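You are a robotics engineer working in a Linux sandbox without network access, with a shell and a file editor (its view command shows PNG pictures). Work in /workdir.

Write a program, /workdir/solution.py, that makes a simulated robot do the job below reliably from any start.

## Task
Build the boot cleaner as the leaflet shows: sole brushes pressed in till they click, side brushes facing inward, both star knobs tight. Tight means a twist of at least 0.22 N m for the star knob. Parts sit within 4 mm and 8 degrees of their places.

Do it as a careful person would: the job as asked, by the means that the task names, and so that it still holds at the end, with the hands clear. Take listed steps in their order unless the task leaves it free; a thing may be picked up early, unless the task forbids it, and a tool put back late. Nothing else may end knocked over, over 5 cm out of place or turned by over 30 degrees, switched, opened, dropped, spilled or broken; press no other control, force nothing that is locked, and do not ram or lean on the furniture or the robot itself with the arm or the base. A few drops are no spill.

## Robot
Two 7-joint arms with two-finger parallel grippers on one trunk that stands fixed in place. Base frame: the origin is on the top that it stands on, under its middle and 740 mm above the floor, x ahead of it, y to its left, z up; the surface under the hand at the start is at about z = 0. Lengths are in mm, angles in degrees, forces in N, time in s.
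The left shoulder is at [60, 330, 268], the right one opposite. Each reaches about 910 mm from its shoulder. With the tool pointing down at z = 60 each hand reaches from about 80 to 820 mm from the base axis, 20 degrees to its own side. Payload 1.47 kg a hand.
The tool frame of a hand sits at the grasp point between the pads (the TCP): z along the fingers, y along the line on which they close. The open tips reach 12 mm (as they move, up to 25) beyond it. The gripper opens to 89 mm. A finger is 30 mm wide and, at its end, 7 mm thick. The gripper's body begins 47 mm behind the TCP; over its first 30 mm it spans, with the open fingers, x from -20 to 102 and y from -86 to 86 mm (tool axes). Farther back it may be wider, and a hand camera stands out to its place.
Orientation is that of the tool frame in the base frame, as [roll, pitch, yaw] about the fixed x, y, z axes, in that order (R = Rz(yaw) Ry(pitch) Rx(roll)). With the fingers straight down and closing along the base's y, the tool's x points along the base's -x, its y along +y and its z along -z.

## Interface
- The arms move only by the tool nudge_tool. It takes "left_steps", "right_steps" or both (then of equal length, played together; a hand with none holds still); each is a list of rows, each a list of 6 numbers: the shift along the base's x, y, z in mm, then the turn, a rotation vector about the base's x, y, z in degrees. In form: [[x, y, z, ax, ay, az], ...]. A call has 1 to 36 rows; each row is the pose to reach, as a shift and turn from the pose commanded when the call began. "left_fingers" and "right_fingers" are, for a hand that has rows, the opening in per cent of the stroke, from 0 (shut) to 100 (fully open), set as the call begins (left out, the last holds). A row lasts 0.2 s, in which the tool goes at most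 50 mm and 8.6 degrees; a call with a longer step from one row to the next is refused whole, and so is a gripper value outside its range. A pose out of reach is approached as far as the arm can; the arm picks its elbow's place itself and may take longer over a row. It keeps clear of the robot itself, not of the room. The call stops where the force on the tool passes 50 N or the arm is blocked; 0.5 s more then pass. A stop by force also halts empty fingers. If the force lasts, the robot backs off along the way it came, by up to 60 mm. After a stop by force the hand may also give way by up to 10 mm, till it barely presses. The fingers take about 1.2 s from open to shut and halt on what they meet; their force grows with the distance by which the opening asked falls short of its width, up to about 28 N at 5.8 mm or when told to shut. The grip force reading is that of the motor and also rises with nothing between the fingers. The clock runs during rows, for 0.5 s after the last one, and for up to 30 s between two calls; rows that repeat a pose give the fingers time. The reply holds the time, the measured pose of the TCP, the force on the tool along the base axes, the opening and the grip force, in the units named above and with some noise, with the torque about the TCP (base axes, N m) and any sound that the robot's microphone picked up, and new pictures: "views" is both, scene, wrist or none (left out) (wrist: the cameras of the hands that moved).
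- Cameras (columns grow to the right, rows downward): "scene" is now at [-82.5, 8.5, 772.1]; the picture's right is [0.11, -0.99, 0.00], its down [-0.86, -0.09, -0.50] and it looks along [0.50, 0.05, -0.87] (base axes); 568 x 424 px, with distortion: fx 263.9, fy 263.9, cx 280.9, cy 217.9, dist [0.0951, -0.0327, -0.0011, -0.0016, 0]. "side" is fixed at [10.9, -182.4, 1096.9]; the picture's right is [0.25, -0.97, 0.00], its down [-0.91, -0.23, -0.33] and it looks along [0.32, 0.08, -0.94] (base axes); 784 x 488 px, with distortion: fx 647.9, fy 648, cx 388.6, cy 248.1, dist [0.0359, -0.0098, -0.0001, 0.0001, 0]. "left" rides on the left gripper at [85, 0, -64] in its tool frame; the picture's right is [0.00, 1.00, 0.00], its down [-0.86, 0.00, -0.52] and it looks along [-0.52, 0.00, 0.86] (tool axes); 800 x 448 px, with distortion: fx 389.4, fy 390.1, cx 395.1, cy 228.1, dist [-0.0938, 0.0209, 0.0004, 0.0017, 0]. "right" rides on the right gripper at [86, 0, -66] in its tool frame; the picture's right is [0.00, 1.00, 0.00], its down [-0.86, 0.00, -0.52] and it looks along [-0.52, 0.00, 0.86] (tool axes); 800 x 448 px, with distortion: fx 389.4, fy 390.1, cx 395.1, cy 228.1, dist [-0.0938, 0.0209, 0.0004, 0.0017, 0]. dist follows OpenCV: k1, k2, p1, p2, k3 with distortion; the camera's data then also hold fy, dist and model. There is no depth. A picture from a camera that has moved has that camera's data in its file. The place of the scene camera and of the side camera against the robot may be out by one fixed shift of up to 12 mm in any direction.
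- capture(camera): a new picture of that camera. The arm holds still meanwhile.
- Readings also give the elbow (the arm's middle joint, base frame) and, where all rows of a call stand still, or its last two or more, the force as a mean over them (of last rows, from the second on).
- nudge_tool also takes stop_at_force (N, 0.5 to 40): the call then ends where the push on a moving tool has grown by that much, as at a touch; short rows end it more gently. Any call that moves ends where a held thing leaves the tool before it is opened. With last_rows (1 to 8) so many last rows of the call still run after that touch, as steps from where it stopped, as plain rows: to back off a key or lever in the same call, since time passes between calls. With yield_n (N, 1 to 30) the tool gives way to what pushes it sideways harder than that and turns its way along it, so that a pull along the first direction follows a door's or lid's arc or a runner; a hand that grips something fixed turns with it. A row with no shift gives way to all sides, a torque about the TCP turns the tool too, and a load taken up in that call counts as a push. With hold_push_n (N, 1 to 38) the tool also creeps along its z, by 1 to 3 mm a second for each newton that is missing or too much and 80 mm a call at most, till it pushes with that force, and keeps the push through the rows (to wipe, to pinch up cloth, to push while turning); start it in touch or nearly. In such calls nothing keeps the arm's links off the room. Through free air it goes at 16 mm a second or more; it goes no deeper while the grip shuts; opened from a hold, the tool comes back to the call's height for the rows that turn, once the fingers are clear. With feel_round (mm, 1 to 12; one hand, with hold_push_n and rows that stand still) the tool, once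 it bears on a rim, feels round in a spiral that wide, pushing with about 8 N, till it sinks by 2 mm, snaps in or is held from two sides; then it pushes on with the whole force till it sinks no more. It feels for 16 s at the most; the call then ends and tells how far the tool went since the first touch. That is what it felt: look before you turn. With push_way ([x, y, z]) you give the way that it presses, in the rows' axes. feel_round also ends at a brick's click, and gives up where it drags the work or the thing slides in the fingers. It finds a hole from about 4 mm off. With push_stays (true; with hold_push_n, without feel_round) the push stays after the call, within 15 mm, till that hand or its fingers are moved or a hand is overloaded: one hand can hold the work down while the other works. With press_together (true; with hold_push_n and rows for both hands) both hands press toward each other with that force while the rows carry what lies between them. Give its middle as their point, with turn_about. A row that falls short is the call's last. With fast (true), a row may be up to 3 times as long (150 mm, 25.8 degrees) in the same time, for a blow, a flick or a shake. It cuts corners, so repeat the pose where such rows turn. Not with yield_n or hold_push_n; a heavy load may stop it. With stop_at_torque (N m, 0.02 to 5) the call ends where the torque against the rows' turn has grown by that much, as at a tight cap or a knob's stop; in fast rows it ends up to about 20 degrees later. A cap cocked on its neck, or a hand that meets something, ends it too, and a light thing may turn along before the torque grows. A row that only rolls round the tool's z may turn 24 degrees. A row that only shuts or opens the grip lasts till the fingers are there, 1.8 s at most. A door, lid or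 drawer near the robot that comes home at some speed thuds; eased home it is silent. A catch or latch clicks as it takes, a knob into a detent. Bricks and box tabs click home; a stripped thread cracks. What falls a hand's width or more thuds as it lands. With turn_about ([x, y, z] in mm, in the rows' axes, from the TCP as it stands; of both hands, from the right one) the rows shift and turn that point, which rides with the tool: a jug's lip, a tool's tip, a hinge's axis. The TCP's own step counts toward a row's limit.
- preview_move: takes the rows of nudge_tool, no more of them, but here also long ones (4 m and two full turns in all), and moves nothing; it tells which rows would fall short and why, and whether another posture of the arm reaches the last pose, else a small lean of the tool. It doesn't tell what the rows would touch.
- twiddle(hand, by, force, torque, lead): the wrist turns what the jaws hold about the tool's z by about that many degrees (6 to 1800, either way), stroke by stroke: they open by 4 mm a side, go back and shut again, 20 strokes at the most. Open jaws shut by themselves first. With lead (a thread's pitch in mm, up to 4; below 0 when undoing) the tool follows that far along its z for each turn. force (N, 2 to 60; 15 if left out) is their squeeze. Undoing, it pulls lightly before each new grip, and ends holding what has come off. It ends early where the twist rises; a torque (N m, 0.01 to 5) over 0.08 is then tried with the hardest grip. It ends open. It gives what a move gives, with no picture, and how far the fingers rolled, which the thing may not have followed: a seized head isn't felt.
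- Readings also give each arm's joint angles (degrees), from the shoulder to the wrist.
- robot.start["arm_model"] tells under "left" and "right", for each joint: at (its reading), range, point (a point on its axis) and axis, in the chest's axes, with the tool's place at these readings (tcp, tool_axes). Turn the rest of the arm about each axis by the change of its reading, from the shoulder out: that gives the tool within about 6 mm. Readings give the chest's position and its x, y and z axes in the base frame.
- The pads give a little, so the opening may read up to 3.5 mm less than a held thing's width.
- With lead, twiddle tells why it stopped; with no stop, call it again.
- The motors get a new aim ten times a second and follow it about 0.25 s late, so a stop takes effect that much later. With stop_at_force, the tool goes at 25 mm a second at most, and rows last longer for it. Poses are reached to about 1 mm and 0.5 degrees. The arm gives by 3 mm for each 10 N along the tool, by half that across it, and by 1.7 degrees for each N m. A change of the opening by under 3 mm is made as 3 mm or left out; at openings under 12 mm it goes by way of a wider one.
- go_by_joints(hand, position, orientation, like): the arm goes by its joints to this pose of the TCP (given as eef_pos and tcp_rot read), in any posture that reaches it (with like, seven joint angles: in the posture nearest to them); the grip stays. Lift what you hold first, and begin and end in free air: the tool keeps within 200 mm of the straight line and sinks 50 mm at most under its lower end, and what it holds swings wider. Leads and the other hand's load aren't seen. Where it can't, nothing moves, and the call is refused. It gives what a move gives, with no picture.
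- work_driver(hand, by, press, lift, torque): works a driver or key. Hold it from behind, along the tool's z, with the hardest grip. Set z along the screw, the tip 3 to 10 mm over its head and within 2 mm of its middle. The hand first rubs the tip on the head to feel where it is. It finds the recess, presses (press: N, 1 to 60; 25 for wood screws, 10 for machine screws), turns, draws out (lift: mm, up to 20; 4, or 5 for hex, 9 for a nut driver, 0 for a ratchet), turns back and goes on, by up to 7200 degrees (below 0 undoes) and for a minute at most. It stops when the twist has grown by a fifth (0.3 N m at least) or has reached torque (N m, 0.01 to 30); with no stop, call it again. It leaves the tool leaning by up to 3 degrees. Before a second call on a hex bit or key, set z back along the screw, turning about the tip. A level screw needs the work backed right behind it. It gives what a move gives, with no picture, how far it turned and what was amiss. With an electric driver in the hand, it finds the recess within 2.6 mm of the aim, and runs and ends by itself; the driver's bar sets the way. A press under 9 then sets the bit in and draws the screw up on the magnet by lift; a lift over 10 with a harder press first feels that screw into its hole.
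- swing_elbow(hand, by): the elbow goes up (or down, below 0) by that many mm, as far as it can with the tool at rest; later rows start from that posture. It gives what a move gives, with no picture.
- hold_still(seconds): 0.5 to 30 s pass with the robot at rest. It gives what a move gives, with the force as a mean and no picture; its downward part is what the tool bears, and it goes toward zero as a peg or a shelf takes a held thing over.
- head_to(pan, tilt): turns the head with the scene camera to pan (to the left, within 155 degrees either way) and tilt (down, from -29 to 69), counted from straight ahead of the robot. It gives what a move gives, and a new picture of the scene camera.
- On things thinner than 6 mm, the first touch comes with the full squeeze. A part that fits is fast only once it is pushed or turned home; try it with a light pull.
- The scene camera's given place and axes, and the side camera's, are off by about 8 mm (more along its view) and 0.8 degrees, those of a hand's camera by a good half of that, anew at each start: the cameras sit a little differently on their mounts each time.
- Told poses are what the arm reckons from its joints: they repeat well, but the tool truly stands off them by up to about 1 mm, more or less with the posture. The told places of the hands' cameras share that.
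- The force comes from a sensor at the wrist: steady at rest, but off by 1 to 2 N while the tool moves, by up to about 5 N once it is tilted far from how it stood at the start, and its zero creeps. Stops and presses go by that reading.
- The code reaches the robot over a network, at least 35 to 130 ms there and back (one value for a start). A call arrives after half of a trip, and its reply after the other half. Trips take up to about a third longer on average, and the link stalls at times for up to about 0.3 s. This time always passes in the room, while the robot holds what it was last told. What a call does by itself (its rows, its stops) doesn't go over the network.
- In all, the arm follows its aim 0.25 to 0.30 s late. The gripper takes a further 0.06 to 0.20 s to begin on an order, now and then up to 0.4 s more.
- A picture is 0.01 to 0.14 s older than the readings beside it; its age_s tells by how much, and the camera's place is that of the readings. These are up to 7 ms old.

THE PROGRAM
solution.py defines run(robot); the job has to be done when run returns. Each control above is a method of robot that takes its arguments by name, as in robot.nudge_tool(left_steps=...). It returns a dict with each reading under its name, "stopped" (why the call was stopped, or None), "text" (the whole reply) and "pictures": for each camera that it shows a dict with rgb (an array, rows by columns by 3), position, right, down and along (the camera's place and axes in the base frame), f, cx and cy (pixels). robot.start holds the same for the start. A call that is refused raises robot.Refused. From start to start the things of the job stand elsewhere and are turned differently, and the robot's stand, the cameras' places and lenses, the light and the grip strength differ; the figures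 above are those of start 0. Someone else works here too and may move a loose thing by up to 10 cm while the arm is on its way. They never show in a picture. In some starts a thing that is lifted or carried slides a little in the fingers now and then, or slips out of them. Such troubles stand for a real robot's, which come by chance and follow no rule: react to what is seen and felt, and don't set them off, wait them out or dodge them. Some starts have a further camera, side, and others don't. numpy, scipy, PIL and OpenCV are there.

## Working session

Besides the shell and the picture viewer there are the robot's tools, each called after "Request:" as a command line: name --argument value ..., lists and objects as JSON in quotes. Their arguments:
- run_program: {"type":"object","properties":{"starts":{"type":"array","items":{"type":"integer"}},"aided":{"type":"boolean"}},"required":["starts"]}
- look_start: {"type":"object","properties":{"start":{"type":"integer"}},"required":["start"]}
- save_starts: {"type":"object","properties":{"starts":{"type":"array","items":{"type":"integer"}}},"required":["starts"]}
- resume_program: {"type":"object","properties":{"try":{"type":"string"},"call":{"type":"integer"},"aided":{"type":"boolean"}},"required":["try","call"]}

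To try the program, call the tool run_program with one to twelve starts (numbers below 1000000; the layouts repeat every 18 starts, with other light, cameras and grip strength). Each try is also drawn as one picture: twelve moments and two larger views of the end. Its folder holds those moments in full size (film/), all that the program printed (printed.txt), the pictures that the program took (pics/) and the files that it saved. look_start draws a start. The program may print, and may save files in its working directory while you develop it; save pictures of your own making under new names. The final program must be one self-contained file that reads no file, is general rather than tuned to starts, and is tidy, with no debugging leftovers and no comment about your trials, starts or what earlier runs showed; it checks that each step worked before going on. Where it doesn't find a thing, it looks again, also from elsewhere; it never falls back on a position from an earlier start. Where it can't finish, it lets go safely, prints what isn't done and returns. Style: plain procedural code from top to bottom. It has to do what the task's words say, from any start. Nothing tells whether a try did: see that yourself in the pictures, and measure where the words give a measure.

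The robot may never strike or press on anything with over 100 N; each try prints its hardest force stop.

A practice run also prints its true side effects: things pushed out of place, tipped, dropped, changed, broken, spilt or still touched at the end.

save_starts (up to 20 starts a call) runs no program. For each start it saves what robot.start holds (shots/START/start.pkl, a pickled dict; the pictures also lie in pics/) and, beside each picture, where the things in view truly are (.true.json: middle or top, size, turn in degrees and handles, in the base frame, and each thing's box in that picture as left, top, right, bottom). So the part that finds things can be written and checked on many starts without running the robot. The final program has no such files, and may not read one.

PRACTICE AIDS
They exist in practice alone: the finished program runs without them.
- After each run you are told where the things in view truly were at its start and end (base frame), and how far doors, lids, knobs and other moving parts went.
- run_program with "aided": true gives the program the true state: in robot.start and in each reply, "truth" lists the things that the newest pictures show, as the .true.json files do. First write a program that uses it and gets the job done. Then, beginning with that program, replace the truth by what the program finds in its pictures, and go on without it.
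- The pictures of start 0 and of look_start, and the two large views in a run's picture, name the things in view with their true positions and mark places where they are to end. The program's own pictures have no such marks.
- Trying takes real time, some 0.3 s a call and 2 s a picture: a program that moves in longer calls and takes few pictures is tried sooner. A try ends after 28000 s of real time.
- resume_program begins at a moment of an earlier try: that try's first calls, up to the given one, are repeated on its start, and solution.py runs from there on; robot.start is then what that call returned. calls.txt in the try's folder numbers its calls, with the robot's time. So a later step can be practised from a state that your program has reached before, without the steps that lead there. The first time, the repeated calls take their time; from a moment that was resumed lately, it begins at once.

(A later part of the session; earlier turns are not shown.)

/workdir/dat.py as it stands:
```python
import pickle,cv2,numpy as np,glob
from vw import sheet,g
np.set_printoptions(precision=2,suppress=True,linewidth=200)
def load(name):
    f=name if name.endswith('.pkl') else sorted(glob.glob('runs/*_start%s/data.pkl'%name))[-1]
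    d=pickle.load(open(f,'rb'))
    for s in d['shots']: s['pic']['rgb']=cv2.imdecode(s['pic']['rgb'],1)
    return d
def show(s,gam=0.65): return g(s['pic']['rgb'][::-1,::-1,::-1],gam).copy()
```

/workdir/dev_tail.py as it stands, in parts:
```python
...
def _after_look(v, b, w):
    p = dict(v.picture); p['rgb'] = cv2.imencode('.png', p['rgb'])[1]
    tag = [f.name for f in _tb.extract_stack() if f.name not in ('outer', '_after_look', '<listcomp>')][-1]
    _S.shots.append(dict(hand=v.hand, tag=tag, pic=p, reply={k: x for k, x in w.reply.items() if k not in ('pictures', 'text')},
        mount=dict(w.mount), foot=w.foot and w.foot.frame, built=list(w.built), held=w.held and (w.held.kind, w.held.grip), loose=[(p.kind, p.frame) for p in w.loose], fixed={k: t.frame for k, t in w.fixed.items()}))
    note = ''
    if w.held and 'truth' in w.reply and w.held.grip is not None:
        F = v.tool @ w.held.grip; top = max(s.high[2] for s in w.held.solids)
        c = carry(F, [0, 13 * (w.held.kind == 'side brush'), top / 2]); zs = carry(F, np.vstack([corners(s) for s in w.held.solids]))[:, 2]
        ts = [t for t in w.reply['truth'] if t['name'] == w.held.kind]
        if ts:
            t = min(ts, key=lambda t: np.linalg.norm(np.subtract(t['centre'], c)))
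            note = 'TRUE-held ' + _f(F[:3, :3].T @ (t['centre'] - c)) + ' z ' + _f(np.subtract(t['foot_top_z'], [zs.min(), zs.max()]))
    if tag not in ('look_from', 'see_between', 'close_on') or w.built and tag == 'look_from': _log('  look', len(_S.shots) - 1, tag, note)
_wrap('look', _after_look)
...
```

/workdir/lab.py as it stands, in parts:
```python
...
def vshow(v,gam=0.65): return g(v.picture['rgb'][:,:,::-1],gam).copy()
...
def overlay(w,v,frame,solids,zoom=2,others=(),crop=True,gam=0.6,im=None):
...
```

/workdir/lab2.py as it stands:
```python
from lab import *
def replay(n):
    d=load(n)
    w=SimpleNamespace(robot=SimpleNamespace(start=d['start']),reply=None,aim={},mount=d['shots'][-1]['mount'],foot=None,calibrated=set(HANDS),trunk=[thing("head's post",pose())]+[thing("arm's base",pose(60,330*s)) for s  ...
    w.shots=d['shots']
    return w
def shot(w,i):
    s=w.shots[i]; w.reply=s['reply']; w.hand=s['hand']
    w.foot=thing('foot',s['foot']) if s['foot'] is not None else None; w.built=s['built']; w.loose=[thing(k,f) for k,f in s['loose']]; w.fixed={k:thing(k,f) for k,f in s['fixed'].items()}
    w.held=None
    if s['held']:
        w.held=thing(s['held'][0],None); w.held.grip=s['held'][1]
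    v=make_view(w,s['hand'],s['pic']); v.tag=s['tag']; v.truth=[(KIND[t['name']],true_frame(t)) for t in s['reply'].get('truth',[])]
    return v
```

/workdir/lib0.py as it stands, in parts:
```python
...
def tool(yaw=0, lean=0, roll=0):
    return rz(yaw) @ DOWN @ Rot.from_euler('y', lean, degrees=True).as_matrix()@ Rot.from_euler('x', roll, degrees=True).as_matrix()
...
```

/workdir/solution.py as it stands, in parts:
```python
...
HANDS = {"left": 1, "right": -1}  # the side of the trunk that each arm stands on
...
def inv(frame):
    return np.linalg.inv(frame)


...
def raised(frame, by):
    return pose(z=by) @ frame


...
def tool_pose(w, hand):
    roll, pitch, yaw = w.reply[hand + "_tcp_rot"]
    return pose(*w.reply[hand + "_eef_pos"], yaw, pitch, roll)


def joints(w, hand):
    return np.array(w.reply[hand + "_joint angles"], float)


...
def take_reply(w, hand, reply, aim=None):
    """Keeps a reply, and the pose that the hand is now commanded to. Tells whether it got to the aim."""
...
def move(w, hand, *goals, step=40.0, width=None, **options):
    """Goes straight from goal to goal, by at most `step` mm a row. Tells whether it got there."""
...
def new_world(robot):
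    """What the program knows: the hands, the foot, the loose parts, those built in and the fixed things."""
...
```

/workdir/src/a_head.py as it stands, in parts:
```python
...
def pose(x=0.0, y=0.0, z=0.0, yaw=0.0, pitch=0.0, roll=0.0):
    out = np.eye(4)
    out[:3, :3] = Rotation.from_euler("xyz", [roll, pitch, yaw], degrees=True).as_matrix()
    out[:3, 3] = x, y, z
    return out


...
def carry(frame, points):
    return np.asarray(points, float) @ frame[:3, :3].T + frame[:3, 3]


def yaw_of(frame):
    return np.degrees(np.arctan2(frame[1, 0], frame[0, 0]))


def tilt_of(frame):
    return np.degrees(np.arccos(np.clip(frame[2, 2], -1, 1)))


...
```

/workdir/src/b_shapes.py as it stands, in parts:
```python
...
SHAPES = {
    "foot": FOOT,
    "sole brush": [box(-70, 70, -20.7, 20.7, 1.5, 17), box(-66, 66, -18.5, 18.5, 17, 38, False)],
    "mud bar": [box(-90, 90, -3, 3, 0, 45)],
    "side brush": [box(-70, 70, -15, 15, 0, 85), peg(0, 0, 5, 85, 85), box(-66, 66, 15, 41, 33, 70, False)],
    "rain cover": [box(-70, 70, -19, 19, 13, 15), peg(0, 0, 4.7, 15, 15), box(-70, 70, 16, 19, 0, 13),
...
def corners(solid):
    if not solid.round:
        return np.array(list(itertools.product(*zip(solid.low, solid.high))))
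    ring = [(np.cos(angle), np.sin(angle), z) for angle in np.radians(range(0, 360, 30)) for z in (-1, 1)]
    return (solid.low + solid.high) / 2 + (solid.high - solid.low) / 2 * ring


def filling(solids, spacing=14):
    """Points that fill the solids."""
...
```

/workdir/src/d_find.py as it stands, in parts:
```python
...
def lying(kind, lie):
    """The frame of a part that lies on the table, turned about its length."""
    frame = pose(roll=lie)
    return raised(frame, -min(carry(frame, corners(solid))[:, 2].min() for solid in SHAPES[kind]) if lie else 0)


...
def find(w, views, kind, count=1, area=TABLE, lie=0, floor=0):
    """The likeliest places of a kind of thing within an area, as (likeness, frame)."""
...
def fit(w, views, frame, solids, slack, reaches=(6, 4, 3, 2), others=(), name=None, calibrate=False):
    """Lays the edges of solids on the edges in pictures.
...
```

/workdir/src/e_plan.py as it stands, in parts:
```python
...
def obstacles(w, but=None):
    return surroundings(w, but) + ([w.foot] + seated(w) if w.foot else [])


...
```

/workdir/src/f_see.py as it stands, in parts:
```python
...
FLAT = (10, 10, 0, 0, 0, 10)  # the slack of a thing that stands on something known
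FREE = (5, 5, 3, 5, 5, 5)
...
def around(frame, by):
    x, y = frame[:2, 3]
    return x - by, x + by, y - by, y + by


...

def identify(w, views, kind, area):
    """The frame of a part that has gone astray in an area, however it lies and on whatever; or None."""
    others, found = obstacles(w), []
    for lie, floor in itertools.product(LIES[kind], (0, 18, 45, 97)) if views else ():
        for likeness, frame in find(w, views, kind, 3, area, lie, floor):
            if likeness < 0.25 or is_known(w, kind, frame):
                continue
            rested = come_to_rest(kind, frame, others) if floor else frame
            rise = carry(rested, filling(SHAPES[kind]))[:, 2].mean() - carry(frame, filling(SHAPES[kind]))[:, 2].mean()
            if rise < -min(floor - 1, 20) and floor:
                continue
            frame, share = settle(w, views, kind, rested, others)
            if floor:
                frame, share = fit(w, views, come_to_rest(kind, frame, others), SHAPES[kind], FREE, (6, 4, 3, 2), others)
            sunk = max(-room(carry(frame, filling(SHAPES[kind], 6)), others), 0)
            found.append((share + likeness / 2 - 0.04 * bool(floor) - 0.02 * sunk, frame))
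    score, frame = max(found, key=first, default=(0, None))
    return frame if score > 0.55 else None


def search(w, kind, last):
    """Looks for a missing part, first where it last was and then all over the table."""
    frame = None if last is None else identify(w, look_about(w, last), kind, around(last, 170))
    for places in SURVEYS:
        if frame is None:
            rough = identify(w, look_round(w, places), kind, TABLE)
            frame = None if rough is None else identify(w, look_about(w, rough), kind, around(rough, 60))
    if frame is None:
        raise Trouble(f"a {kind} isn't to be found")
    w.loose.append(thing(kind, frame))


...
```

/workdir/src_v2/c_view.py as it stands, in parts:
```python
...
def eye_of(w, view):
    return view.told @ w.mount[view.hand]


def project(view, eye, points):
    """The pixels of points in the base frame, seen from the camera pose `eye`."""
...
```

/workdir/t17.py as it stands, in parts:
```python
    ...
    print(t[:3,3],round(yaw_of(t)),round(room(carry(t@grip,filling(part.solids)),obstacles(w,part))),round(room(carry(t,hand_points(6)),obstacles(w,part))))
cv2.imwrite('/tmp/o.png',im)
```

```bash
cd /workdir; cat lab.py | head -60; python3 - <<'EOF'
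from lab2 import *
for n in (31,32,35,37,30,33,36):
    w=replay('runs/018_start%d/data.pkl'%n)
    print(n,[(i,s['tag'][:9],s['hand'][0]) for i,s in enumerate(w.shots) if s['tag']=='look_from' and i>19])
EOF
grep -h identify runs/018_start3*/log.txt
```

```text
from dat import *
import types,glob
for f in sorted(glob.glob('src/*.py')): exec(compile(open(f).read(),f,'exec'))
KIND={'boot cleaner foot':'foot','side brush':'side brush','rain cover':'rain cover','mud bar':'mud bar','sole brush':'sole brush','star knob':'star knob','boot cleaner leaflet':'leaflet','slotted rest':'rest'}
def true_frame(t):
    k=KIND[t['name']]; x,y,_=t['centre']; z=t['foot_top_z'][0]
    if k=='foot': return pose(x,y,0,t['yaw']+90)@pose(6.5)
    if k in('mud bar','rest','star knob'): return pose(x,y,z,t['yaw'])
    if k=='leaflet': return pose(x,y,0,t['yaw']+90)
    T=pose(x,y,z,t['yaw']-90)
    return T@pose(0,-13) if k=='side brush' else T
def world(d):
    w=SimpleNamespace(robot=SimpleNamespace(start=d['start']),reply=None,aim={},mount={h:np.eye(4) for h in HANDS},things=[],foot=None,calibrated=set(),trunk=[thing("head's post",pose())]+[thing("arm's base",pose(60,330*s)) for s in (-1,1)])
    w.truth=[(KIND[t['name']],true_frame(t)) for t in d['truth']]
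    w.views=[]
    for s in d['shots']:
        w.reply=s['reply']; v=make_view(w,s['hand'],s['pic']); v.tag=s['tag']; w.views.append(v)
    return w
def vshow(v,gam=0.65): return g(v.picture['rgb'][:,:,::-1],gam).copy()
SETS=['16','20','21','22','25','26']

def overlay(w,v,frame,solids,zoom=2,others=(),crop=True,gam=0.6,im=None):
    eye=eye_of(w,v); le=carry(inv(frame),eye[:3,3]); P,_=edge_points(solids,le); P=P[~hidden(P,le,solids)]
    uv=project(v,eye,carry(frame,P))
    if im is None: im=cv2.resize(vshow(v,gam)*(0.6+0.4*v.free[...,None]),None,fx=zoom,fy=zoom,interpolation=cv2.INTER_CUBIC).clip(0,255).astype(np.uint8)
    q=((uv+0.5)*zoom-0.5).round().astype(int)
    for a,b in q: cv2.circle(im,(int(a),int(b)),1,(255,0,255),-1)
    if crop:
        lo=np.clip(q.min(0)-25,0,None); hi=np.clip(q.max(0)+25,30,None); im=im[lo[1]:hi[1],lo[0]:hi[0]]
    return im[::-1,::-1].copy()
def err(T,F,sym=360):
    d=inv(T)@F; a=(yaw_of(d)+sym/2)%sym-sym/2
    return np.array([d[0,3],d[1,3],d[2,3],a])
FLAT=[20,20,0,0,0,10]
def calib(w):
    sv=[v for v in w.views if v.tag=='survey']
    s,F=find(w,sv,'foot')[0]
    out={}
    for h in HANDS:
        fv=[v for v in w.views if v.tag in('foot','survey') and v.hand==h]
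        F,s1=fit(w,fv,F,[PLATE],FLAT,(30,15,8,5),name='green',calibrate=True)
        c=[fit(w,fv,G,FOOT,FLAT,(4,3)) for G in (F,F@pose(-13,yaw=180))]
        F=max(c,key=lambda c:c[1])[0]
        F,s2=fit(w,fv,F,FOOT,FLAT,(4,3,2,2),calibrate=True)
        w.calibrated.add(h)
        for v in w.views:
            if v.hand==h: blank_robot(w,v)
        out[h]=(F,s,s1,c[0][1],c[1][1],s2)
    return out
def ready(n):
    w=world(load(n)); M=pickle.load(open('my/mounts.pkl','rb')); w.mount=M[n][0]; w.calibrated=set(HANDS); w.feet=M[n][1]
    for v in w.views: blank_robot(w,v)
    return w
SYM={'side brush':360,'foot':360,'leaflet':360,'star knob':0.001}
def judge(w,kind,found):
    out=[]
    for s,F in found:
        T=min((T for k,T in w.truth if k==kind),key=lambda T:np.linalg.norm(T[:2,3]-F[:2,3])); e=err(T,F,SYM.get(kind,180))
        out.append('%.2f(%.0f,%.0f,%.0f)'%(s,e[0],e[1],e[3]))
    return ' '.join(out)
31 [(23, 'look_from', 'l'), (24, 'look_from', 'l'), (25, 'look_from', 'l'), (26, 'look_from', 'l'), (34, 'look_from', 'l'), (35, 'look_from', 'l'), (36, 'look_from', 'l'), (37, 'look_from', 'l'), (52, 'look_from', 'l'), (53, 'look_from', 'l'), (54, 'look_from', 'l'), (55, 'look_from', 'l')]
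32 [(81, 'look_from', 'r'), (82, 'look_from', 'r'), (83, 'look_from', 'r'), (84, 'look_from', 'r'), (89, 'look_from', 'r'), (90, 'look_from', 'r'), (91, 'look_from', 'r'), (92, 'look_from', 'r'), (108, 'look_from', 'l'), (109, 'look_from', 'l'), (110, 'look_from', 'l'), (111, 'look_from', 'l')]
35 [(25, 'look_from', 'l'), (26, 'look_from', 'l'), (27, 'look_from', 'l'), (28, 'look_from', 'l'), (39, 'look_from', 'l'), (40, 'look_from', 'l'), (41, 'look_from', 'l'), (42, 'look_from', 'l'), (89, 'look_from', 'r'), (90, 'look_from', 'r'), (91, 'look_from', 'r'), (92, 'look_from', 'r')]
37 [(49, 'look_from', 'l'), (50, 'look_from', 'l'), (51, 'look_from', 'l'), (52, 'look_from', 'l'), (71, 'look_from', 'l'), (72, 'look_from', 'l'), (73, 'look_from', 'l'), (80, 'look_from', 'r'), (81, 'look_from', 'r'), (82, 'look_from', 'r'), (83, 'look_from', 'r'), (99, 'look_from', 'r')]
30 []
33 []
36 [(20, 'look_from', 'l'), (21, 'look_from', 'l'), (22, 'look_from', 'l'), (23, 'look_from', 'l'), (24, 'look_from', 'l'), (25, 'look_from', 'r'), (26, 'look_from', 'r'), (27, 'look_from', 'r'), (28, 'look_from', 'r'), (29, 'look_from', 'r')]
 133.4   identify sole brush 4 [431 495 1 65 0]
 193.3   identify sole brush 4 [431 495 1 65 1]
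 315.9   identify mud bar 4 [473 200 13 68 100]
 544.3   identify rain cover 4 [345 -206 28 23 178]
 585.7   identify rain cover 4 [338 -189 0 23 0]
 734.6 identify RAISED ValueError zero-size array to reduction operation minimum which has no identity
 170.9   identify sole brush 4 [367 36 3 -1 4]
 284.6   identify sole brush 4 [377 35 22 0 3]
 652.2   identify sole brush 4 [226 -150 39 167 179]
 294.6   identify side brush 4 [264 227 0 -161 0]
 429.9   identify rain cover 3 [80 136 30 116 179]
 495.1   identify rain cover 4 [332 -293 0 157 1]
 613.8   identify rain cover 1 [79 136 14 118 163]
```

```bash
cd /workdir; cat > t18.py <<'EOF'
from lab2 import *
import time,sys
cases=[(31,23,26,'sole brush'),(31,34,37,'sole brush'),(31,52,55,'mud bar'),(32,81,84,'rain cover'),(32,89,92,'rain cover'),(32,108,111,'star knob'),(35,25,28,'sole brush'),(35,39,42,'sole brush'),(35,89,92,'sole brush'),(37,49,52,'side brush'),(37,71,73,'rain cover'),(37,80,83,'rain cover'),(37,99,99,'rain cover')]
if len(sys.argv)>1: cases=[cases[int(a)] for a in sys.argv[1:]]
src=open('src/f_see.py').read()
src=src[src.index('def identify'):src.index('def search')].replace('    score, frame = max','    w.found=found\n    score, frame = max')
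exec(src)
for n,a,b,kind in cases:
    w=replay('runs/018_start%d/data.pkl'%n)
    vs=[shot(w,i) for i in range(a,b+1)]
    c=np.mean([v.tool[:2,3] for v in vs],axis=0)
    t=time.time(); F=identify(w,vs,kind,around(pose(*c),170)); t=time.time()-t
    tr=[x for x in w.shots[a]['reply']['truth']+w.shots[b]['reply']['truth'] if x['name']==kind]
    print(n,a,kind,'%.1fs'%t)
    for s,f in sorted(w.found,key=first)[::-1][:4]:
        P=carry(f,np.vstack([corners(q) for q in SHAPES[kind]])); m=(P.min(0)+P.max(0))/2
        T=min(tr,key=lambda x:np.linalg.norm(x['centre'][:2]-m[:2]))
        print('   %.2f'%s,m.round(0),'z',P[:,2].min().round(),P[:,2].max().round(),'yaw %.0f tilt %.0f'%(yaw_of(f),tilt_of(f)),'| true',T['centre'],T['foot_top_z'],T.get('yaw'))
EOF
python3 t18.py
```

```text
31 23 sole brush 7.8s
   1.36 [431. 495.  20.] z 2.0 38.0 yaw 65 tilt 0 | true [432.0, 494.0, 19.0] [0.0, 38.0] -25.0
   0.61 [441. 488.  22.] z -2.0 46.0 yaw 64 tilt 82 | true [432.0, 494.0, 19.0] [0.0, 38.0] -25.0
   0.59 [394. 386.  51.] z 13.0 88.0 yaw 145 tilt 52 | true [384.0, 365.0, 19.0] [0.0, 38.0] -114.0
   0.49 [425. 397.  43.] z -2.0 89.0 yaw 105 tilt 27 | true [384.0, 365.0, 19.0] [0.0, 38.0] -114.0
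31 34 sole brush 9.0s
   1.35 [431. 495.  20.] z 2.0 38.0 yaw 65 tilt 0 | true [432.0, 494.0, 19.0] [0.0, 38.0] -25.0
   0.49 [394. 239.  93.] z 30.0 155.0 yaw 21 tilt 65 | true [373.0, 150.0, 31.0] [12.0, 50.0] -90.0
   0.42 [219. 490.  22.] z -2.0 46.0 yaw -43 tilt 82 | true [432.0, 494.0, 19.0] [0.0, 38.0] -25.0
   0.37 [257. 502.  88.] z 62.0 114.0 yaw 135 tilt 66 | true [432.0, 494.0, 19.0] [0.0, 38.0] -25.0
31 52 mud bar 7.2s
   1.10 [494. 193.  12.] z -2.0 26.0 yaw 69 tilt 97 | true [495.0, 192.0, 13.0] [0.0, 27.0] -112.0
   1.07 [494. 192.   3.] z 0.0 6.0 yaw 69 tilt 90 | true [495.0, 192.0, 13.0] [0.0, 27.0] -112.0
   1.06 [494. 193.  13.] z 1.0 25.0 yaw -112 tilt 86 | true [495.0, 192.0, 13.0] [0.0, 27.0] -112.0
   1.05 [494. 192.   3.] z 0.0 6.0 yaw -111 tilt 90 | true [495.0, 192.0, 13.0] [0.0, 27.0] -112.0
32 81 rain cover 7.2s
   1.42 [ 345. -206.    8.] z 0.0 15.0 yaw 23 tilt 0 | true [345.0, -206.0, 8.0] [0.0, 15.0] -67.0
   1.01 [ 345. -206.    8.] z 0.0 15.0 yaw 23 tilt 180 | true [345.0, -206.0, 8.0] [0.0, 15.0] -67.0
   0.44 [261. -20.  19.] z 0.0 38.0 yaw -83 tilt 90 | true [345.0, -62.0, 93.0] [85.0, 100.0] 89.0
   0.43 [262. -22.   8.] z 0.0 15.0 yaw 101 tilt 180 | true [345.0, -62.0, 93.0] [85.0, 100.0] 89.0
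32 89 rain cover 5.6s
   1.44 [ 338. -189.    8.] z 0.0 15.0 yaw 23 tilt 0 | true [338.0, -189.0, 8.0] [0.0, 15.0] -67.0
   0.89 [ 335. -190.    8.] z 0.0 15.0 yaw 23 tilt 180 | true [338.0, -189.0, 8.0] [0.0, 15.0] -67.0
   0.36 [ 342. -198.   19.] z 0.0 38.0 yaw -155 tilt 90 | true [338.0, -189.0, 8.0] [0.0, 15.0] -67.0
   0.07 [388. -48.  33.] z 11.0 55.0 yaw 168 tilt 156 | true [345.0, -62.0, 93.0] [85.0, 100.0] 89.0
32 108 star knob 8.6s
   1.09 [391. 225.  12.] z 0.0 24.0 yaw -11 tilt 0 | true [389.0, 230.0, 14.0] [-12.0, 40.0] 38.0
   0.93 [390. 226.  12.] z 0.0 24.0 yaw -19 tilt 180 | true [389.0, 230.0, 14.0] [-12.0, 40.0] 38.0
   0.89 [391. 227.  17.] z 0.0 34.0 yaw 47 tilt 54 | true [389.0, 230.0, 14.0] [-12.0, 40.0] 38.0
   0.82 [391. 223.  17.] z 0.0 34.0 yaw -143 tilt 54 | true [389.0, 230.0, 14.0] [-12.0, 40.0] 38.0
35 25 sole brush 12.1s
   1.03 [368.  35.  20.] z 2.0 38.0 yaw -1 tilt 0 | true [369.0, 34.0, 35.0] [12.0, 57.0] -90.0
   0.92 [370.  34.  37.] z 14.0 59.0 yaw -1 tilt 6 | true [369.0, 34.0, 35.0] [12.0, 57.0] -90.0
   0.69 [355. 197.  46.] z 18.0 74.0 yaw 12 tilt 49 | true [351.0, 232.0, 19.0] [0.0, 38.0] -74.0
   0.58 [364.  26.  22.] z -2.0 46.0 yaw 2 tilt 82 | true [369.0, 34.0, 35.0] [12.0, 57.0] -90.0
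35 39 sole brush 10.8s
   0.99 [377.  35.  30.] z 5.0 55.0 yaw -0 tilt 6 | true [364.0, 35.0, 32.0] [13.0, 51.0] -89.0
   0.93 [364.  36.  20.] z 2.0 38.0 yaw 2 tilt 0 | true [364.0, 35.0, 32.0] [13.0, 51.0] -89.0
   0.53 [368.  24.  22.] z -2.0 46.0 yaw 4 tilt 82 | true [364.0, 35.0, 32.0] [13.0, 51.0] -89.0
   0.50 [362. 210.  45.] z 11.0 78.0 yaw 10 tilt 50 | true [351.0, 232.0, 19.0] [0.0, 38.0] -74.0
35 89 sole brush 7.5sTraceback (most recent call last):
  File "/workdir/t18.py", line 17, in <module>
    T=min(tr,key=lambda x:np.linalg.norm(x['centre'][:2]-m[:2]))
ValueError: min() iterable argument is empty
```

```bash
cd /workdir; python3 - <<'EOF'
from lab2 import *
w=replay('runs/018_start32/data.pkl')
ims=[]
for i in range(108,112):
    v=shot(w,i); uv=project(v,eye_of(w,v),np.array([[390,228,14.]]))[0].astype(int)
    im=vshow(v)[max(uv[1]-60,0):uv[1]+60,max(uv[0]-60,0):uv[0]+60]; print(uv, eye_of(w,v)[:3,3].round())
    ims.append(cv2.resize(im,(360,360),interpolation=cv2.INTER_CUBIC))
cv2.imwrite('/tmp/o.png',np.hstack(ims))
print([t for t in w.shots[108]['reply']['truth'] if 'knob' in t['name']])
EOF
tail -22 runs/018_start32/log.txt
```

```text
[378 297] [303.  44. 289.]
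[281 178] [339. 154. 312.]
[280 213] [450.  88. 290.]
[361  96] [431. 240. 289.]
[{'name': 'star knob', 'centre': [177.0, 191.0, 12.0], 'size': [36.0, 36.0, 24.0], 'yaw': 70.0, 'tilt': 0, 'foot_top_z': [0.0, 24.0]}, {'name': 'star knob', 'centre': [389.0, 230.0, 14.0], 'size': [36.0, 36.0, 24.0], 'yaw': 38.0, 'tilt': 53, 'foot_top_z': [-12.0, 40.0]}]
 663.3  lower_into False 126.7 [0 108]
 663.3 SPOT [170 -125] 0
 663.3   reach True left [171 -125 57] z [167 167 158 151 71 47 47 47 47 57]
 670.0     reply l [171.0 -125.6 35.7] err [0 -0 7] F [0 -0 -0] o 34.7 F  u -7.7
 675.8 PLAN star knob [170 -125 0] tilt 0 ('left', 100, 0) w 59.5 side 0 direct
 682.1   look 103 see_part 
 682.1   see_part True [1.1 -3.5 0.0 0.0 0.0 -2.3] 0.86
 687.8  close_on True [-1.0 -0.0 -0.7 -0.0 -0.0 -0.2] 0.83
 687.8   reach True left [352 153 171] z [47 47 47 47 51 89 151 159 168 171]
 694.1   look 106 lower_into TRUE-held [0.3 0.5 0.8] z [-0.5 0.9]
 694.1   grip_holds True 94:1.2 14:0.8
 694.1   see_foot True [-1.1 0.9 -2.2 0.0 0.0 -0.2] 0.78
 697.7  lower_into True 102.8 [0 108]
 697.7     reply l [352.2 153.8 140.5] err [0 0 0] F [0 -0 -0] o 0.0 the grip shut on nothing heard: thud fi 
 720.0  tighten False
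 722.8   look 107 see_seated 
 722.8   see_seated False [1.0 0.5 2.3 0.0 0.0 3.4] 0.21
 727.0   look 108 look_from 
 729.7   look 109 look_from 
 731.9   look 110 look_from 
 734.6   look 111 look_from 
 734.6 identify RAISED ValueError zero-size array to reduction operation minimum which has no identity
```

View /tmp/o.png

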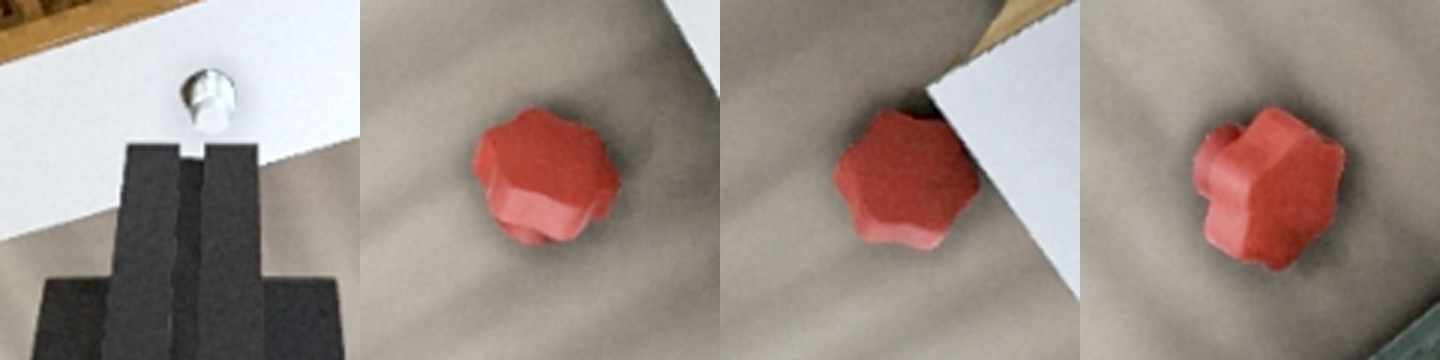

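```bash
cd /workdir; cat > t19.py <<'EOF'
from lab2 import *
import time
w=replay('runs/018_start32/data.pkl')
vs=[shot(w,i) for i in range(109,112)]
others=obstacles(w); kind='star knob'
ims=[]
for lie in (0,54,90,180):
    (lk,F),=find(w,vs,kind,1,around(pose(390,228),40),lie,0)
    P=carry(F,[0,0,14]); res=[]
    t=time.time()
    for yaw in range(0,360 if lie%180 else 60,20):
        G=pose(*P[:2],0,yaw)@pose(*-P[:2])@F
        res.append((*fit(w,vs,G,SHAPES[kind],FLAT,(8,5,3,2),others),yaw))
    res.sort(key=second,reverse=True)
    print(lie,'%.2f'%lk,'%.1fs'%(time.time()-t),[('%.2f'%s,round(yaw_of(f))) for f,s,y in res[:8]])
    ims.append(np.hstack([cv2.resize(overlay(w,v,res[0][0],SHAPES[kind],zoom=4),(240,240)) for v in vs]))
cv2.imwrite('/tmp/o.png',np.vstack([np.hstack(ims[:2]),np.hstack(ims[2:])]))
EOF
python3 t19.py
```

```text
0 1.00 0.3s [('0.61', -11), ('0.55', 47), ('0.44', 30)]
54 0.86 1.6s [('0.42', 77), ('0.41', 58), ('0.41', -174), ('0.39', 25), ('0.39', 130), ('0.39', -81), ('0.38', 45), ('0.37', -168)]
90 0.71 1.6s [('0.41', -138), ('0.40', 36), ('0.39', 18), ('0.38', 173), ('0.38', 0), ('0.37', 140), ('0.35', -104), ('0.33', -175)]
180 0.96 0.3s [('0.46', 41), ('0.45', -16), ('0.40', 32)]
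```

View /tmp/o.png

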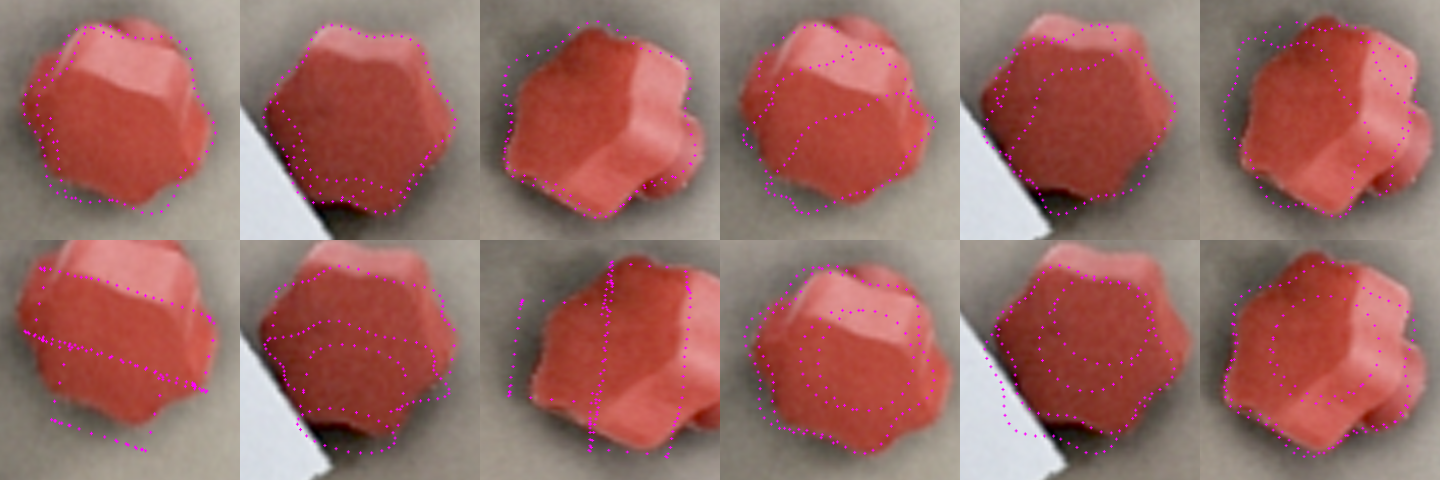

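```bash
cd /workdir; cat > t20.py <<'EOF'
from lab2 import *
import time
w=replay('runs/018_start32/data.pkl')
vs=[shot(w,i) for i in range(109,112)]
others=[]; kind='star knob'
res=[]
for yaw in range(0,360,20):
  for spin in (0,30):
    G=pose(389,230,14,yaw)@pose(roll=53)@pose(z=-12,yaw=spin)
    res.append((*fit(w,vs,G,SHAPES[kind],FREE,(8,5,3,2),others),yaw,spin))
res.sort(key=second,reverse=True)
for f,s,y,sp in res[:6]:
    P=carry(f,filling(SHAPES[kind],2))
    print('%.2f'%s,y,sp,carry(f,[0,0,12]).round(1),f[:3,2].round(2),'tilt %.0f'%tilt_of(f),P[:,2].min().round(1))
print(carry(lying(kind,54),[0,0,12]))
cv2.imwrite('/tmp/o.png',np.hstack([cv2.resize(overlay(w,v,res[0][0],SHAPES[kind],zoom=5),(400,400)) for v in vs]))
EOF
python3 t20.py
```

```text
0.85 20 30 [388.7 229.   14.2] [ 0.34 -0.75  0.56] tilt 56 -1.1
0.83 40 0 [388.6 229.   14.1] [ 0.36 -0.74  0.57] tilt 56 -1.3
0.83 0 30 [389.  229.1  14.3] [ 0.32 -0.76  0.56] tilt 56 -1.1
0.72 20 0 [388.7 228.9  15.2] [ 0.32 -0.76  0.57] tilt 56 -0.0
0.69 0 0 [389.  229.2  13.7] [ 0.27 -0.77  0.58] tilt 55 -1.8
0.58 40 30 [388.6 229.2  12.2] [ 0.39 -0.67  0.63] tilt 51 -3.5
[ 0.   -9.71 14.33]
```

View /tmp/o.png

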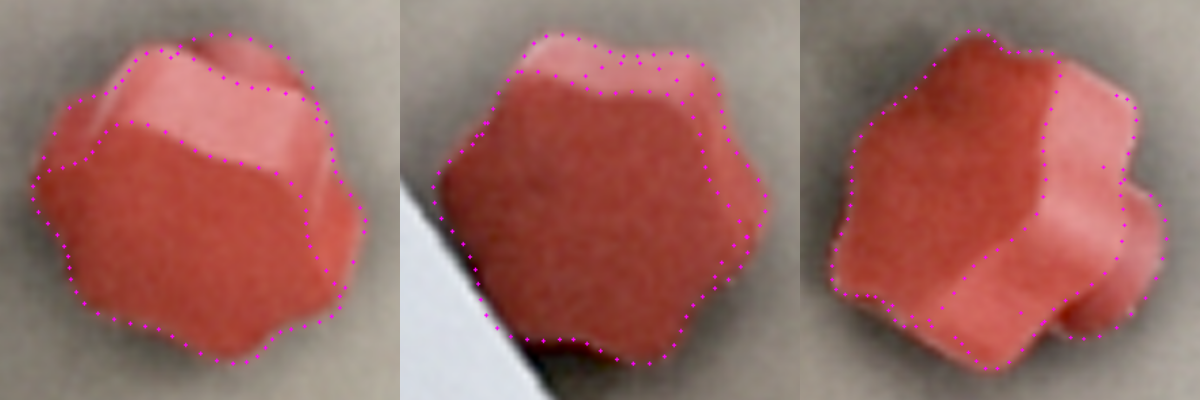

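```bash
cd /workdir; grep -n "star knob" -A14 runs/018_start34/log.txt | head -50; grep -n "twiddle" -B6 runs/018_start34/calls.txt | cut -c1-200 | head -40; sed -n '/star knob/,$p' runs/018_start32/log.txt | head -16
```

```text
171: 446.8 PLAN star knob [146 -77 0] tilt 0 ('right', 10, 0) w 59.5 side 0 direct
172- 455.9   look 74 see_part 
173- 455.9   see_part True [-0.6 0.2 0.0 0.0 0.0 0.5] 0.87
174- 461.3  close_on True [-0.1 0.6 -0.4 0.0 -0.0 -0.4] 0.67
175- 461.3   reach True right [370 -77 159] z [47 70 70 63 66 139 156 159]
176- 466.2   look 77 lower_into TRUE-held [0.3 -0.1 0.4] z [0.1 1.6]
177- 466.2   grip_holds True 77:0.5 30:0.5
178- 466.2   see_foot True [-0.5 -0.3 -0.5 0.0 0.0 -0.1] 0.85
179- 467.6     reply r [368.8 -77.7 139.2] err [-0 0 5] F [-0 0 0] o 35.6 F  u 107.8
180- 469.3  lower_into True 107.8 [0 -108]
181- 469.3     reply r [370.1 -77.0 136.2] err [0 0 0] F [-1 0 0] o 51.9   
182- 534.3     reply r [369.4 -78.7 133.2] err [0 0 0] F [-1 1 -0] o 51.9   
183- 600.5     reply r [370.0 -77.4 132.6] err [0 0 0] F [-0 0 0] o 51.9 the twist at the wrist rose to the torque asked fo  
184- 636.3  tighten True
185- 638.3   look 78 see_seated 
--
187: 638.3 PLAN star knob [164 -189 0] tilt 0 ('right', 12, 0) w 59.5 side 0 via
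188- 672.0   look 79 see_part 
189- 672.0   see_part True [-0.9 0.2 0.0 0.0 0.0 0.6] 0.90
190- 678.1  close_on True [-1.3 -0.3 -0.6 -0.0 -0.0 -1.9] 0.76
191- 678.1 SPOT [310 -225] 0
192- 678.1   reach True right [317 -223 59] z [49 49 49 49 59]
193- 683.0     reply r [316.4 -222.3 33.7] err [-0 0 3] F [0 1 1] o 35.6 F  u -0.0
194: 688.8 PLAN star knob [310 -225 0] tilt 0 ('right', 10, 0) w 59.5 side 0 direct
195- 692.8   look 82 see_part 
196- 692.8   see_part True [0.4 1.0 0.0 0.0 0.0 0.9] 0.82
197- 698.5  close_on True [-0.4 0.1 -0.3 -0.0 0.0 -0.2] 0.67
198- 698.5   reach True right [371 139 158] z [47 80 80 86 96 103 103 139 146 155 158]
199- 704.6   look 85 lower_into TRUE-held [1.1 -0.2 0.6] z [0.4 0.8]
200- 704.6   grip_holds True 67:0.2 33:0.3
201- 704.6   see_foot True [-0.3 0.3 0.6 0.0 0.0 0.1] 0.81
202- 706.0     reply r [371.3 138.5 138.9] err [0 -0 4] F [0 -0 0] o 35.6 F  u 107.0
203- 708.1  lower_into True 107.0 [0 108]
204- 708.1     reply r [371.9 138.0 135.4] err [0 0 0] F [-0 0 -0] o 51.9   
205- 773.0     reply r [371.1 138.9 133.2] err [0 0 0] F [-0 1 0] o 51.9   
206- 837.5     reply r [371.8 138.4 132.1] err [0 0 0] F [-1 0 -0] o 51.9 the twist at the wrist rose to the torque asked fo  
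207- 873.3  tighten True
208- 875.3   look 86 see_seated 
365-365 461.8 s preview_move
366-366 465.4 s nudge_tool
367-367 466.2 s nudge_tool
368-368 466.2 s capture
369-369 467.6 s nudge_tool
370-370 469.3 s nudge_tool
371:371 534.3 s twiddle
372:372 600.5 s twiddle
373:373 636.3 s twiddle
--
405-405 699.0 s preview_move
406-406 703.8 s nudge_tool
407-407 704.6 s nudge_tool
408-408 704.6 s capture
409-409 706.0 s nudge_tool
410-410 708.1 s nudge_tool
411:411 773.0 s twiddle
412:412 837.5 s twiddle
413:413 873.3 s twiddle
 614.5 PLAN star knob [110 -116 0] tilt 0 ('right', 40, -168) w 59.5 side 0 direct
 621.7   travel False right [110 -116 141]
 621.7 PLAN star knob [110 -116 0] tilt 0 ('right', 30, 168) w 59.5 side 0 direct
 633.5   look 98 see_part 
 633.5   see_part True [-0.5 0.7 0.0 0.0 0.0 -1.0] 0.89
 633.5   reach False right [110 -115 31] z [56]
 633.5  close_on False  0.89
 633.5 PLAN star knob [110 -115 0] tilt 0 ('left', 100, 0) w 59.5 side 0 direct
 651.1   look 99 see_part 
 651.1   see_part True [0.5 -1.1 0.0 0.0 0.0 -0.1] 0.83
 656.8  close_on True [-0.8 -0.1 -0.5 0.0 -0.0 -0.5] 0.71
 656.8   reach True left [351 153 170] z [47 47 47 47 47 47 108 158 160 167 170]
 663.3   look 102 lower_into TRUE-held [1.0 -1.4 -3.0] z [-5.3 -0.9]
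 663.3   grip_holds False 93:2.3 12:2.6
 663.3  lower_into False 126.7 [0 108]
 663.3 SPOT [170 -125] 0
```

```bash
cd /workdir; cat > exp_tail.py <<'EOF'

import pickle
def run(robot):
    d=pickle.load(open('/workdir/runs/018_start34/data.pkl','rb')); s=d['shots'][77]; foot=d['shots'][78]['foot']
    r=robot.hold_still(seconds=0.5)
    robot.start.setdefault('arm_model',d['start']['arm_model'])
    w=new_world(robot); w.reply=r; w.aim={h:tool_pose(w,h) for h in HANDS}; w.hand=h='right'
    grip=s['held'][1]; T0=w.aim[h].copy(); 
    K=T0@grip; rod=carry(foot,[0,-108,0]); T0=pose(*(rod[:2]-K[:2,3]))@T0
    u=lambda:(tool_pose(w,h)@grip)[2,3]
    at=lambda z,dx=0,dy=0:raised(T0,z-K[2,3])@pose(dx,dy)
    def tr():
        t=robot.capture(camera=h)['truth']; t=[x for x in t if 'knob' in x['name']]; t=max(t,key=lambda x:x['centre'][2]); return t['centre'],t['tilt'],t['yaw']
    for dx,dy in ((0,0),(1,0),(2,0),(3,0),(4,0),(6,0),(-1,0),(-2,0),(-3,0),(-4,0),(0,1),(0,2),(0,3),(0,-1),(0,-2),(0,-3)):
        move(w,h,at(113,dx,dy),step=6)
        move(w,h,at(103,dx,dy),step=1.5,stop_at_force=4)
        a=u(); F=w.reply[h+'_wrist_force']; e=(inv(at(a,dx,dy))@tool_pose(w,h))[:2,3]
        move(w,h,at(103,dx,dy),step=1.5,stop_at_force=7)
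        b=u(); F2=w.reply[h+'_wrist_force']
        ok=move(w,h,raised(w.aim[h],5),step=2,stop_at_force=4)
        print(dx,dy,'u %.1f'%a,F,e.round(1),'u2 %.1f'%b,F2,'lift',ok)
    print(tr())
    move(w,h,at(113),step=6); move(w,h,at(103),step=1.5,stop_at_force=4)
    print(joints(w,h))
    for k in range(3):
        r=robot.nudge_tool(**{h+'_steps':[[0,0,0,0,0,-10*i] for i in range(1,4)]},hold_push_n=4); take_reply(w,h,r)
        print('turn',k,r['stopped'],'u %.1f'%u(),r[h+'_wrist_force'],r[h+'_ft_torque'],r['text'][-100:] if 'heard' in r['text'] else '')
        ok=move(w,h,raised(w.aim[h],4),step=1,stop_at_force=3)
        print('  pull free' if ok else '  pull held','u %.1f'%u(),w.reply[h+'_wrist_force'],w.reply['stopped'])
        if ok: move(w,h,raised(w.aim[h],-8),step=1.5,stop_at_force=4)
    print(tr())
EOF
cat src/*.py exp_tail.py > solution.py
```

```text
(no output)
```

Request:
resume_program --try "018_start34" --call 368 --aided true

```text
start 34: the program ran to its end; ended at 561 s after 78 calls; force stops 0; side effects: boot knob1 is still touched; picture: runs/020_start34/film.png
truly, at the start (base frame, mm): boot cleaner foot middle [364.0, 31.0, 55.0], turned -91.0 degrees; side brush middle [247.0, 305.0, 43.0], turned 81.0 degrees; rain cover middle [208.0, -311.0, 8.0], turned 66.0 degrees; side brush middle [456.0, -213.0, 43.0], turned -173.0 degrees; rain cover middle [128.0, 82.0, 8.0], turned -139.0 degrees; mud bar middle [495.0, 18.0, 29.0], turned -90.0 degrees; sole brush middle [447.0, 270.0, 19.0], turned -145.0 degrees; sole brush middle [462.0, 446.0, 19.0], turned -128.0 degrees; sole brush middle [298.0, -180.0, 19.0], turned 104.0 degrees; star knob middle [146.0, -77.0, 12.0], turned -27.0 degrees; star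 knob middle [164.0, -190.0, 12.0], turned -88.0 degrees; slotted rest middle [495.0, 18.0, 9.0], turned -90.0 degrees; boot cleaner leaflet middle [651.0, -265.0, 133.0], turned -89.0 degrees
truly, at the end (base frame, mm): boot cleaner foot middle [364.0, 30.0, 55.0], turned -91.0 degrees; side brush middle [373.0, 124.0, 55.0], turned -91.0 degrees; rain cover middle [370.0, -78.0, 93.0], turned 90.0 degrees; side brush middle [369.0, -65.0, 55.0], turned 89.0 degrees; rain cover middle [371.0, 137.0, 93.0], turned -90.0 degrees; mud bar middle [283.0, 31.0, 35.0], turned -90.0 degrees; sole brush middle [370.0, 30.0, 31.0], turned -91.0 degrees; sole brush middle [371.0, 86.0, 31.0], turned -90.0 degrees; sole brush middle [370.0, -26.0, 31.0], turned -91.0 degrees; star knob middle [371.0, -82.0, 121.0], turned -145.0 degrees; star knob middle [164.0, -190.0, 12.0], turned -88.0 degrees; slotted rest middle [496.0, 18.0, 9.0], turned -90.0 degrees; boot cleaner leaflet middle [651.0, -265.0, 133.0], turned -89.0 degrees
0 0 u 107.5 [-0.3, 0.4, 0.1] [-0.  -0.3] u2 107.5 [-0.2, 0.3, 0.3] lift False
1 0 u 107.6 [-1.7, -0.1, -2.1] [-0.6 -0.2] u2 107.6 [-1.7, -0.2, -0.6] lift False
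2 0 u 109.8 [-0.5, 0.0, 0.4] [1.2 0.7] u2 109.8 [-0.7, 0.1, 0.1] lift True
3 0 u 109.8 [-0.6, 0.3, 0.3] [0.3 0.5] u2 109.7 [-0.4, 0.5, 0.2] lift True
4 0 u 109.4 [-0.3, 0.5, 0.6] [-0.4 -0.8] u2 109.4 [-0.3, 0.2, 0.3] lift True
6 0 u 109.8 [-0.3, 0.2, 0.5] [0.2 0.1] u2 109.7 [-0.3, 0.0, 0.5] lift True
-1 0 u 108.9 [-0.3, 0.7, 0.3] [ 0.3 -0.1] u2 108.9 [-0.3, 1.0, 0.5] lift False
-2 0 u 109.2 [-0.5, 0.9, 0.4] [-0.2  0.2] u2 109.2 [-0.7, 1.4, 0.6] lift True
-3 0 u 111.1 [0.6, 1.5, -0.6] [-0.1  0.1] u2 109.2 [2.5, 1.8, -0.5] lift False
-4 0 u 110.9 [-0.6, 0.3, 0.2] [-1.1  0.3] u2 111.0 [0.6, 1.6, 0.1] lift True
0 1 u 111.9 [-0.7, 0.2, 0.5] [-0.6  0.7] u2 111.9 [-0.4, 0.4, 0.5] lift True
0 2 u 111.9 [-0.5, 0.0, 0.1] [-0.6  0.9] u2 111.7 [-0.2, 0.2, 0.1] lift True
0 3 u 111.8 [-1.0, 0.3, 0.3] [-0.5  0.5] u2 111.9 [-1.0, 0.5, 0.8] lift True
0 -1 u 111.6 [-0.6, 0.2, 0.3] [0.5 0.4] u2 111.6 [-0.8, 0.3, -0.1] lift True
0 -2 u 111.7 [-0.4, 0.1, 0.5] [-0.5  0.1] u2 111.7 [0.0, 0.0, 0.4] lift True
0 -3 u 111.7 [-0.7, 0.4, 0.7] [-0.2  0.2] u2 111.7 [-0.6, 0.4, 0.5] lift True
([371.0, -74.0, 126.0], 3, -55.0)
[ 42.7  -6.6  -3.4 139.2  -0.8  47.6  10.2]
turn 0 None u 111.5 [-1.5, 0.5, 4.2] [-0.05, -0.07, -0.01] 
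  pull free u 113.5 [-0.5, 0.5, 0.0] None
turn 1 None u 111.6 [0.4, 1.1, 3.1] [-0.02, -0.05, -0.01] 
  pull free u 112.8 [-0.6, 0.4, -0.3] None
turn 2 None u 111.6 [-0.9, 1.9, 3.6] [-0.07, -0.09, -0.01] 
  pull free u 113.6 [-0.7, 0.7, -0.8] None
([371.0, -82.0, 121.0], 3, -145.0)
```

```bash
cd /workdir; python3 - <<'EOF'
s=open('exp_tail.py').read()
s=s[:s.index('    for dx,dy in')]
s+='''
    def pull(tag):
        ok=move(w,h,raised(w.aim[h],4),step=1,stop_at_force=3)
        print('  ',tag,'pull free' if ok else 'pull held','u %.1f'%u(),w.reply[h+'_wrist_force'],'t %.1f'%w.reply['clock'],w.reply['text'][w.reply['text'].index('heard'):][:40] if 'heard' in w.reply['text'] else '')
        return ok
    for dx,dy,turns in ((3,0,1),(0,0,4)):
        move(w,h,at(113,dx,dy),step=6)
        move(w,h,at(103,dx,dy),step=1.5,stop_at_force=4)
        print(dx,dy,'u %.1f'%u(),tr(),w.reply['clock'])
        for k in range(turns):
            r=robot.nudge_tool(**{h+'_steps':[[0,0,0,0,0,-15*i] for i in range(1,4)]},hold_push_n=4); take_reply(w,h,r)
            print('turn',k,r['stopped'],'u %.1f'%u(),r[h+'_wrist_force'],r[h+'_ft_torque'],w.reply['clock'])
            if pull('a'): move(w,h,raised(w.aim[h],-8),step=1.5,stop_at_force=4)
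            print(tr())
        if dx: move(w,h,raised(w.aim[h],5),step=5)
    for k in range(3):
        r=robot.twiddle(hand=h,by=1800,lead=1.25,torque=0.4); take_reply(w,h,r); print(r['text'][:330].replace('\\n',' '),'u %.1f'%u(),tr())
        if r['stopped']: break
'''
open('exp_tail.py','w').write(s)
EOF
cat src/*.py exp_tail.py > solution.py
```

```text
(no output)
```

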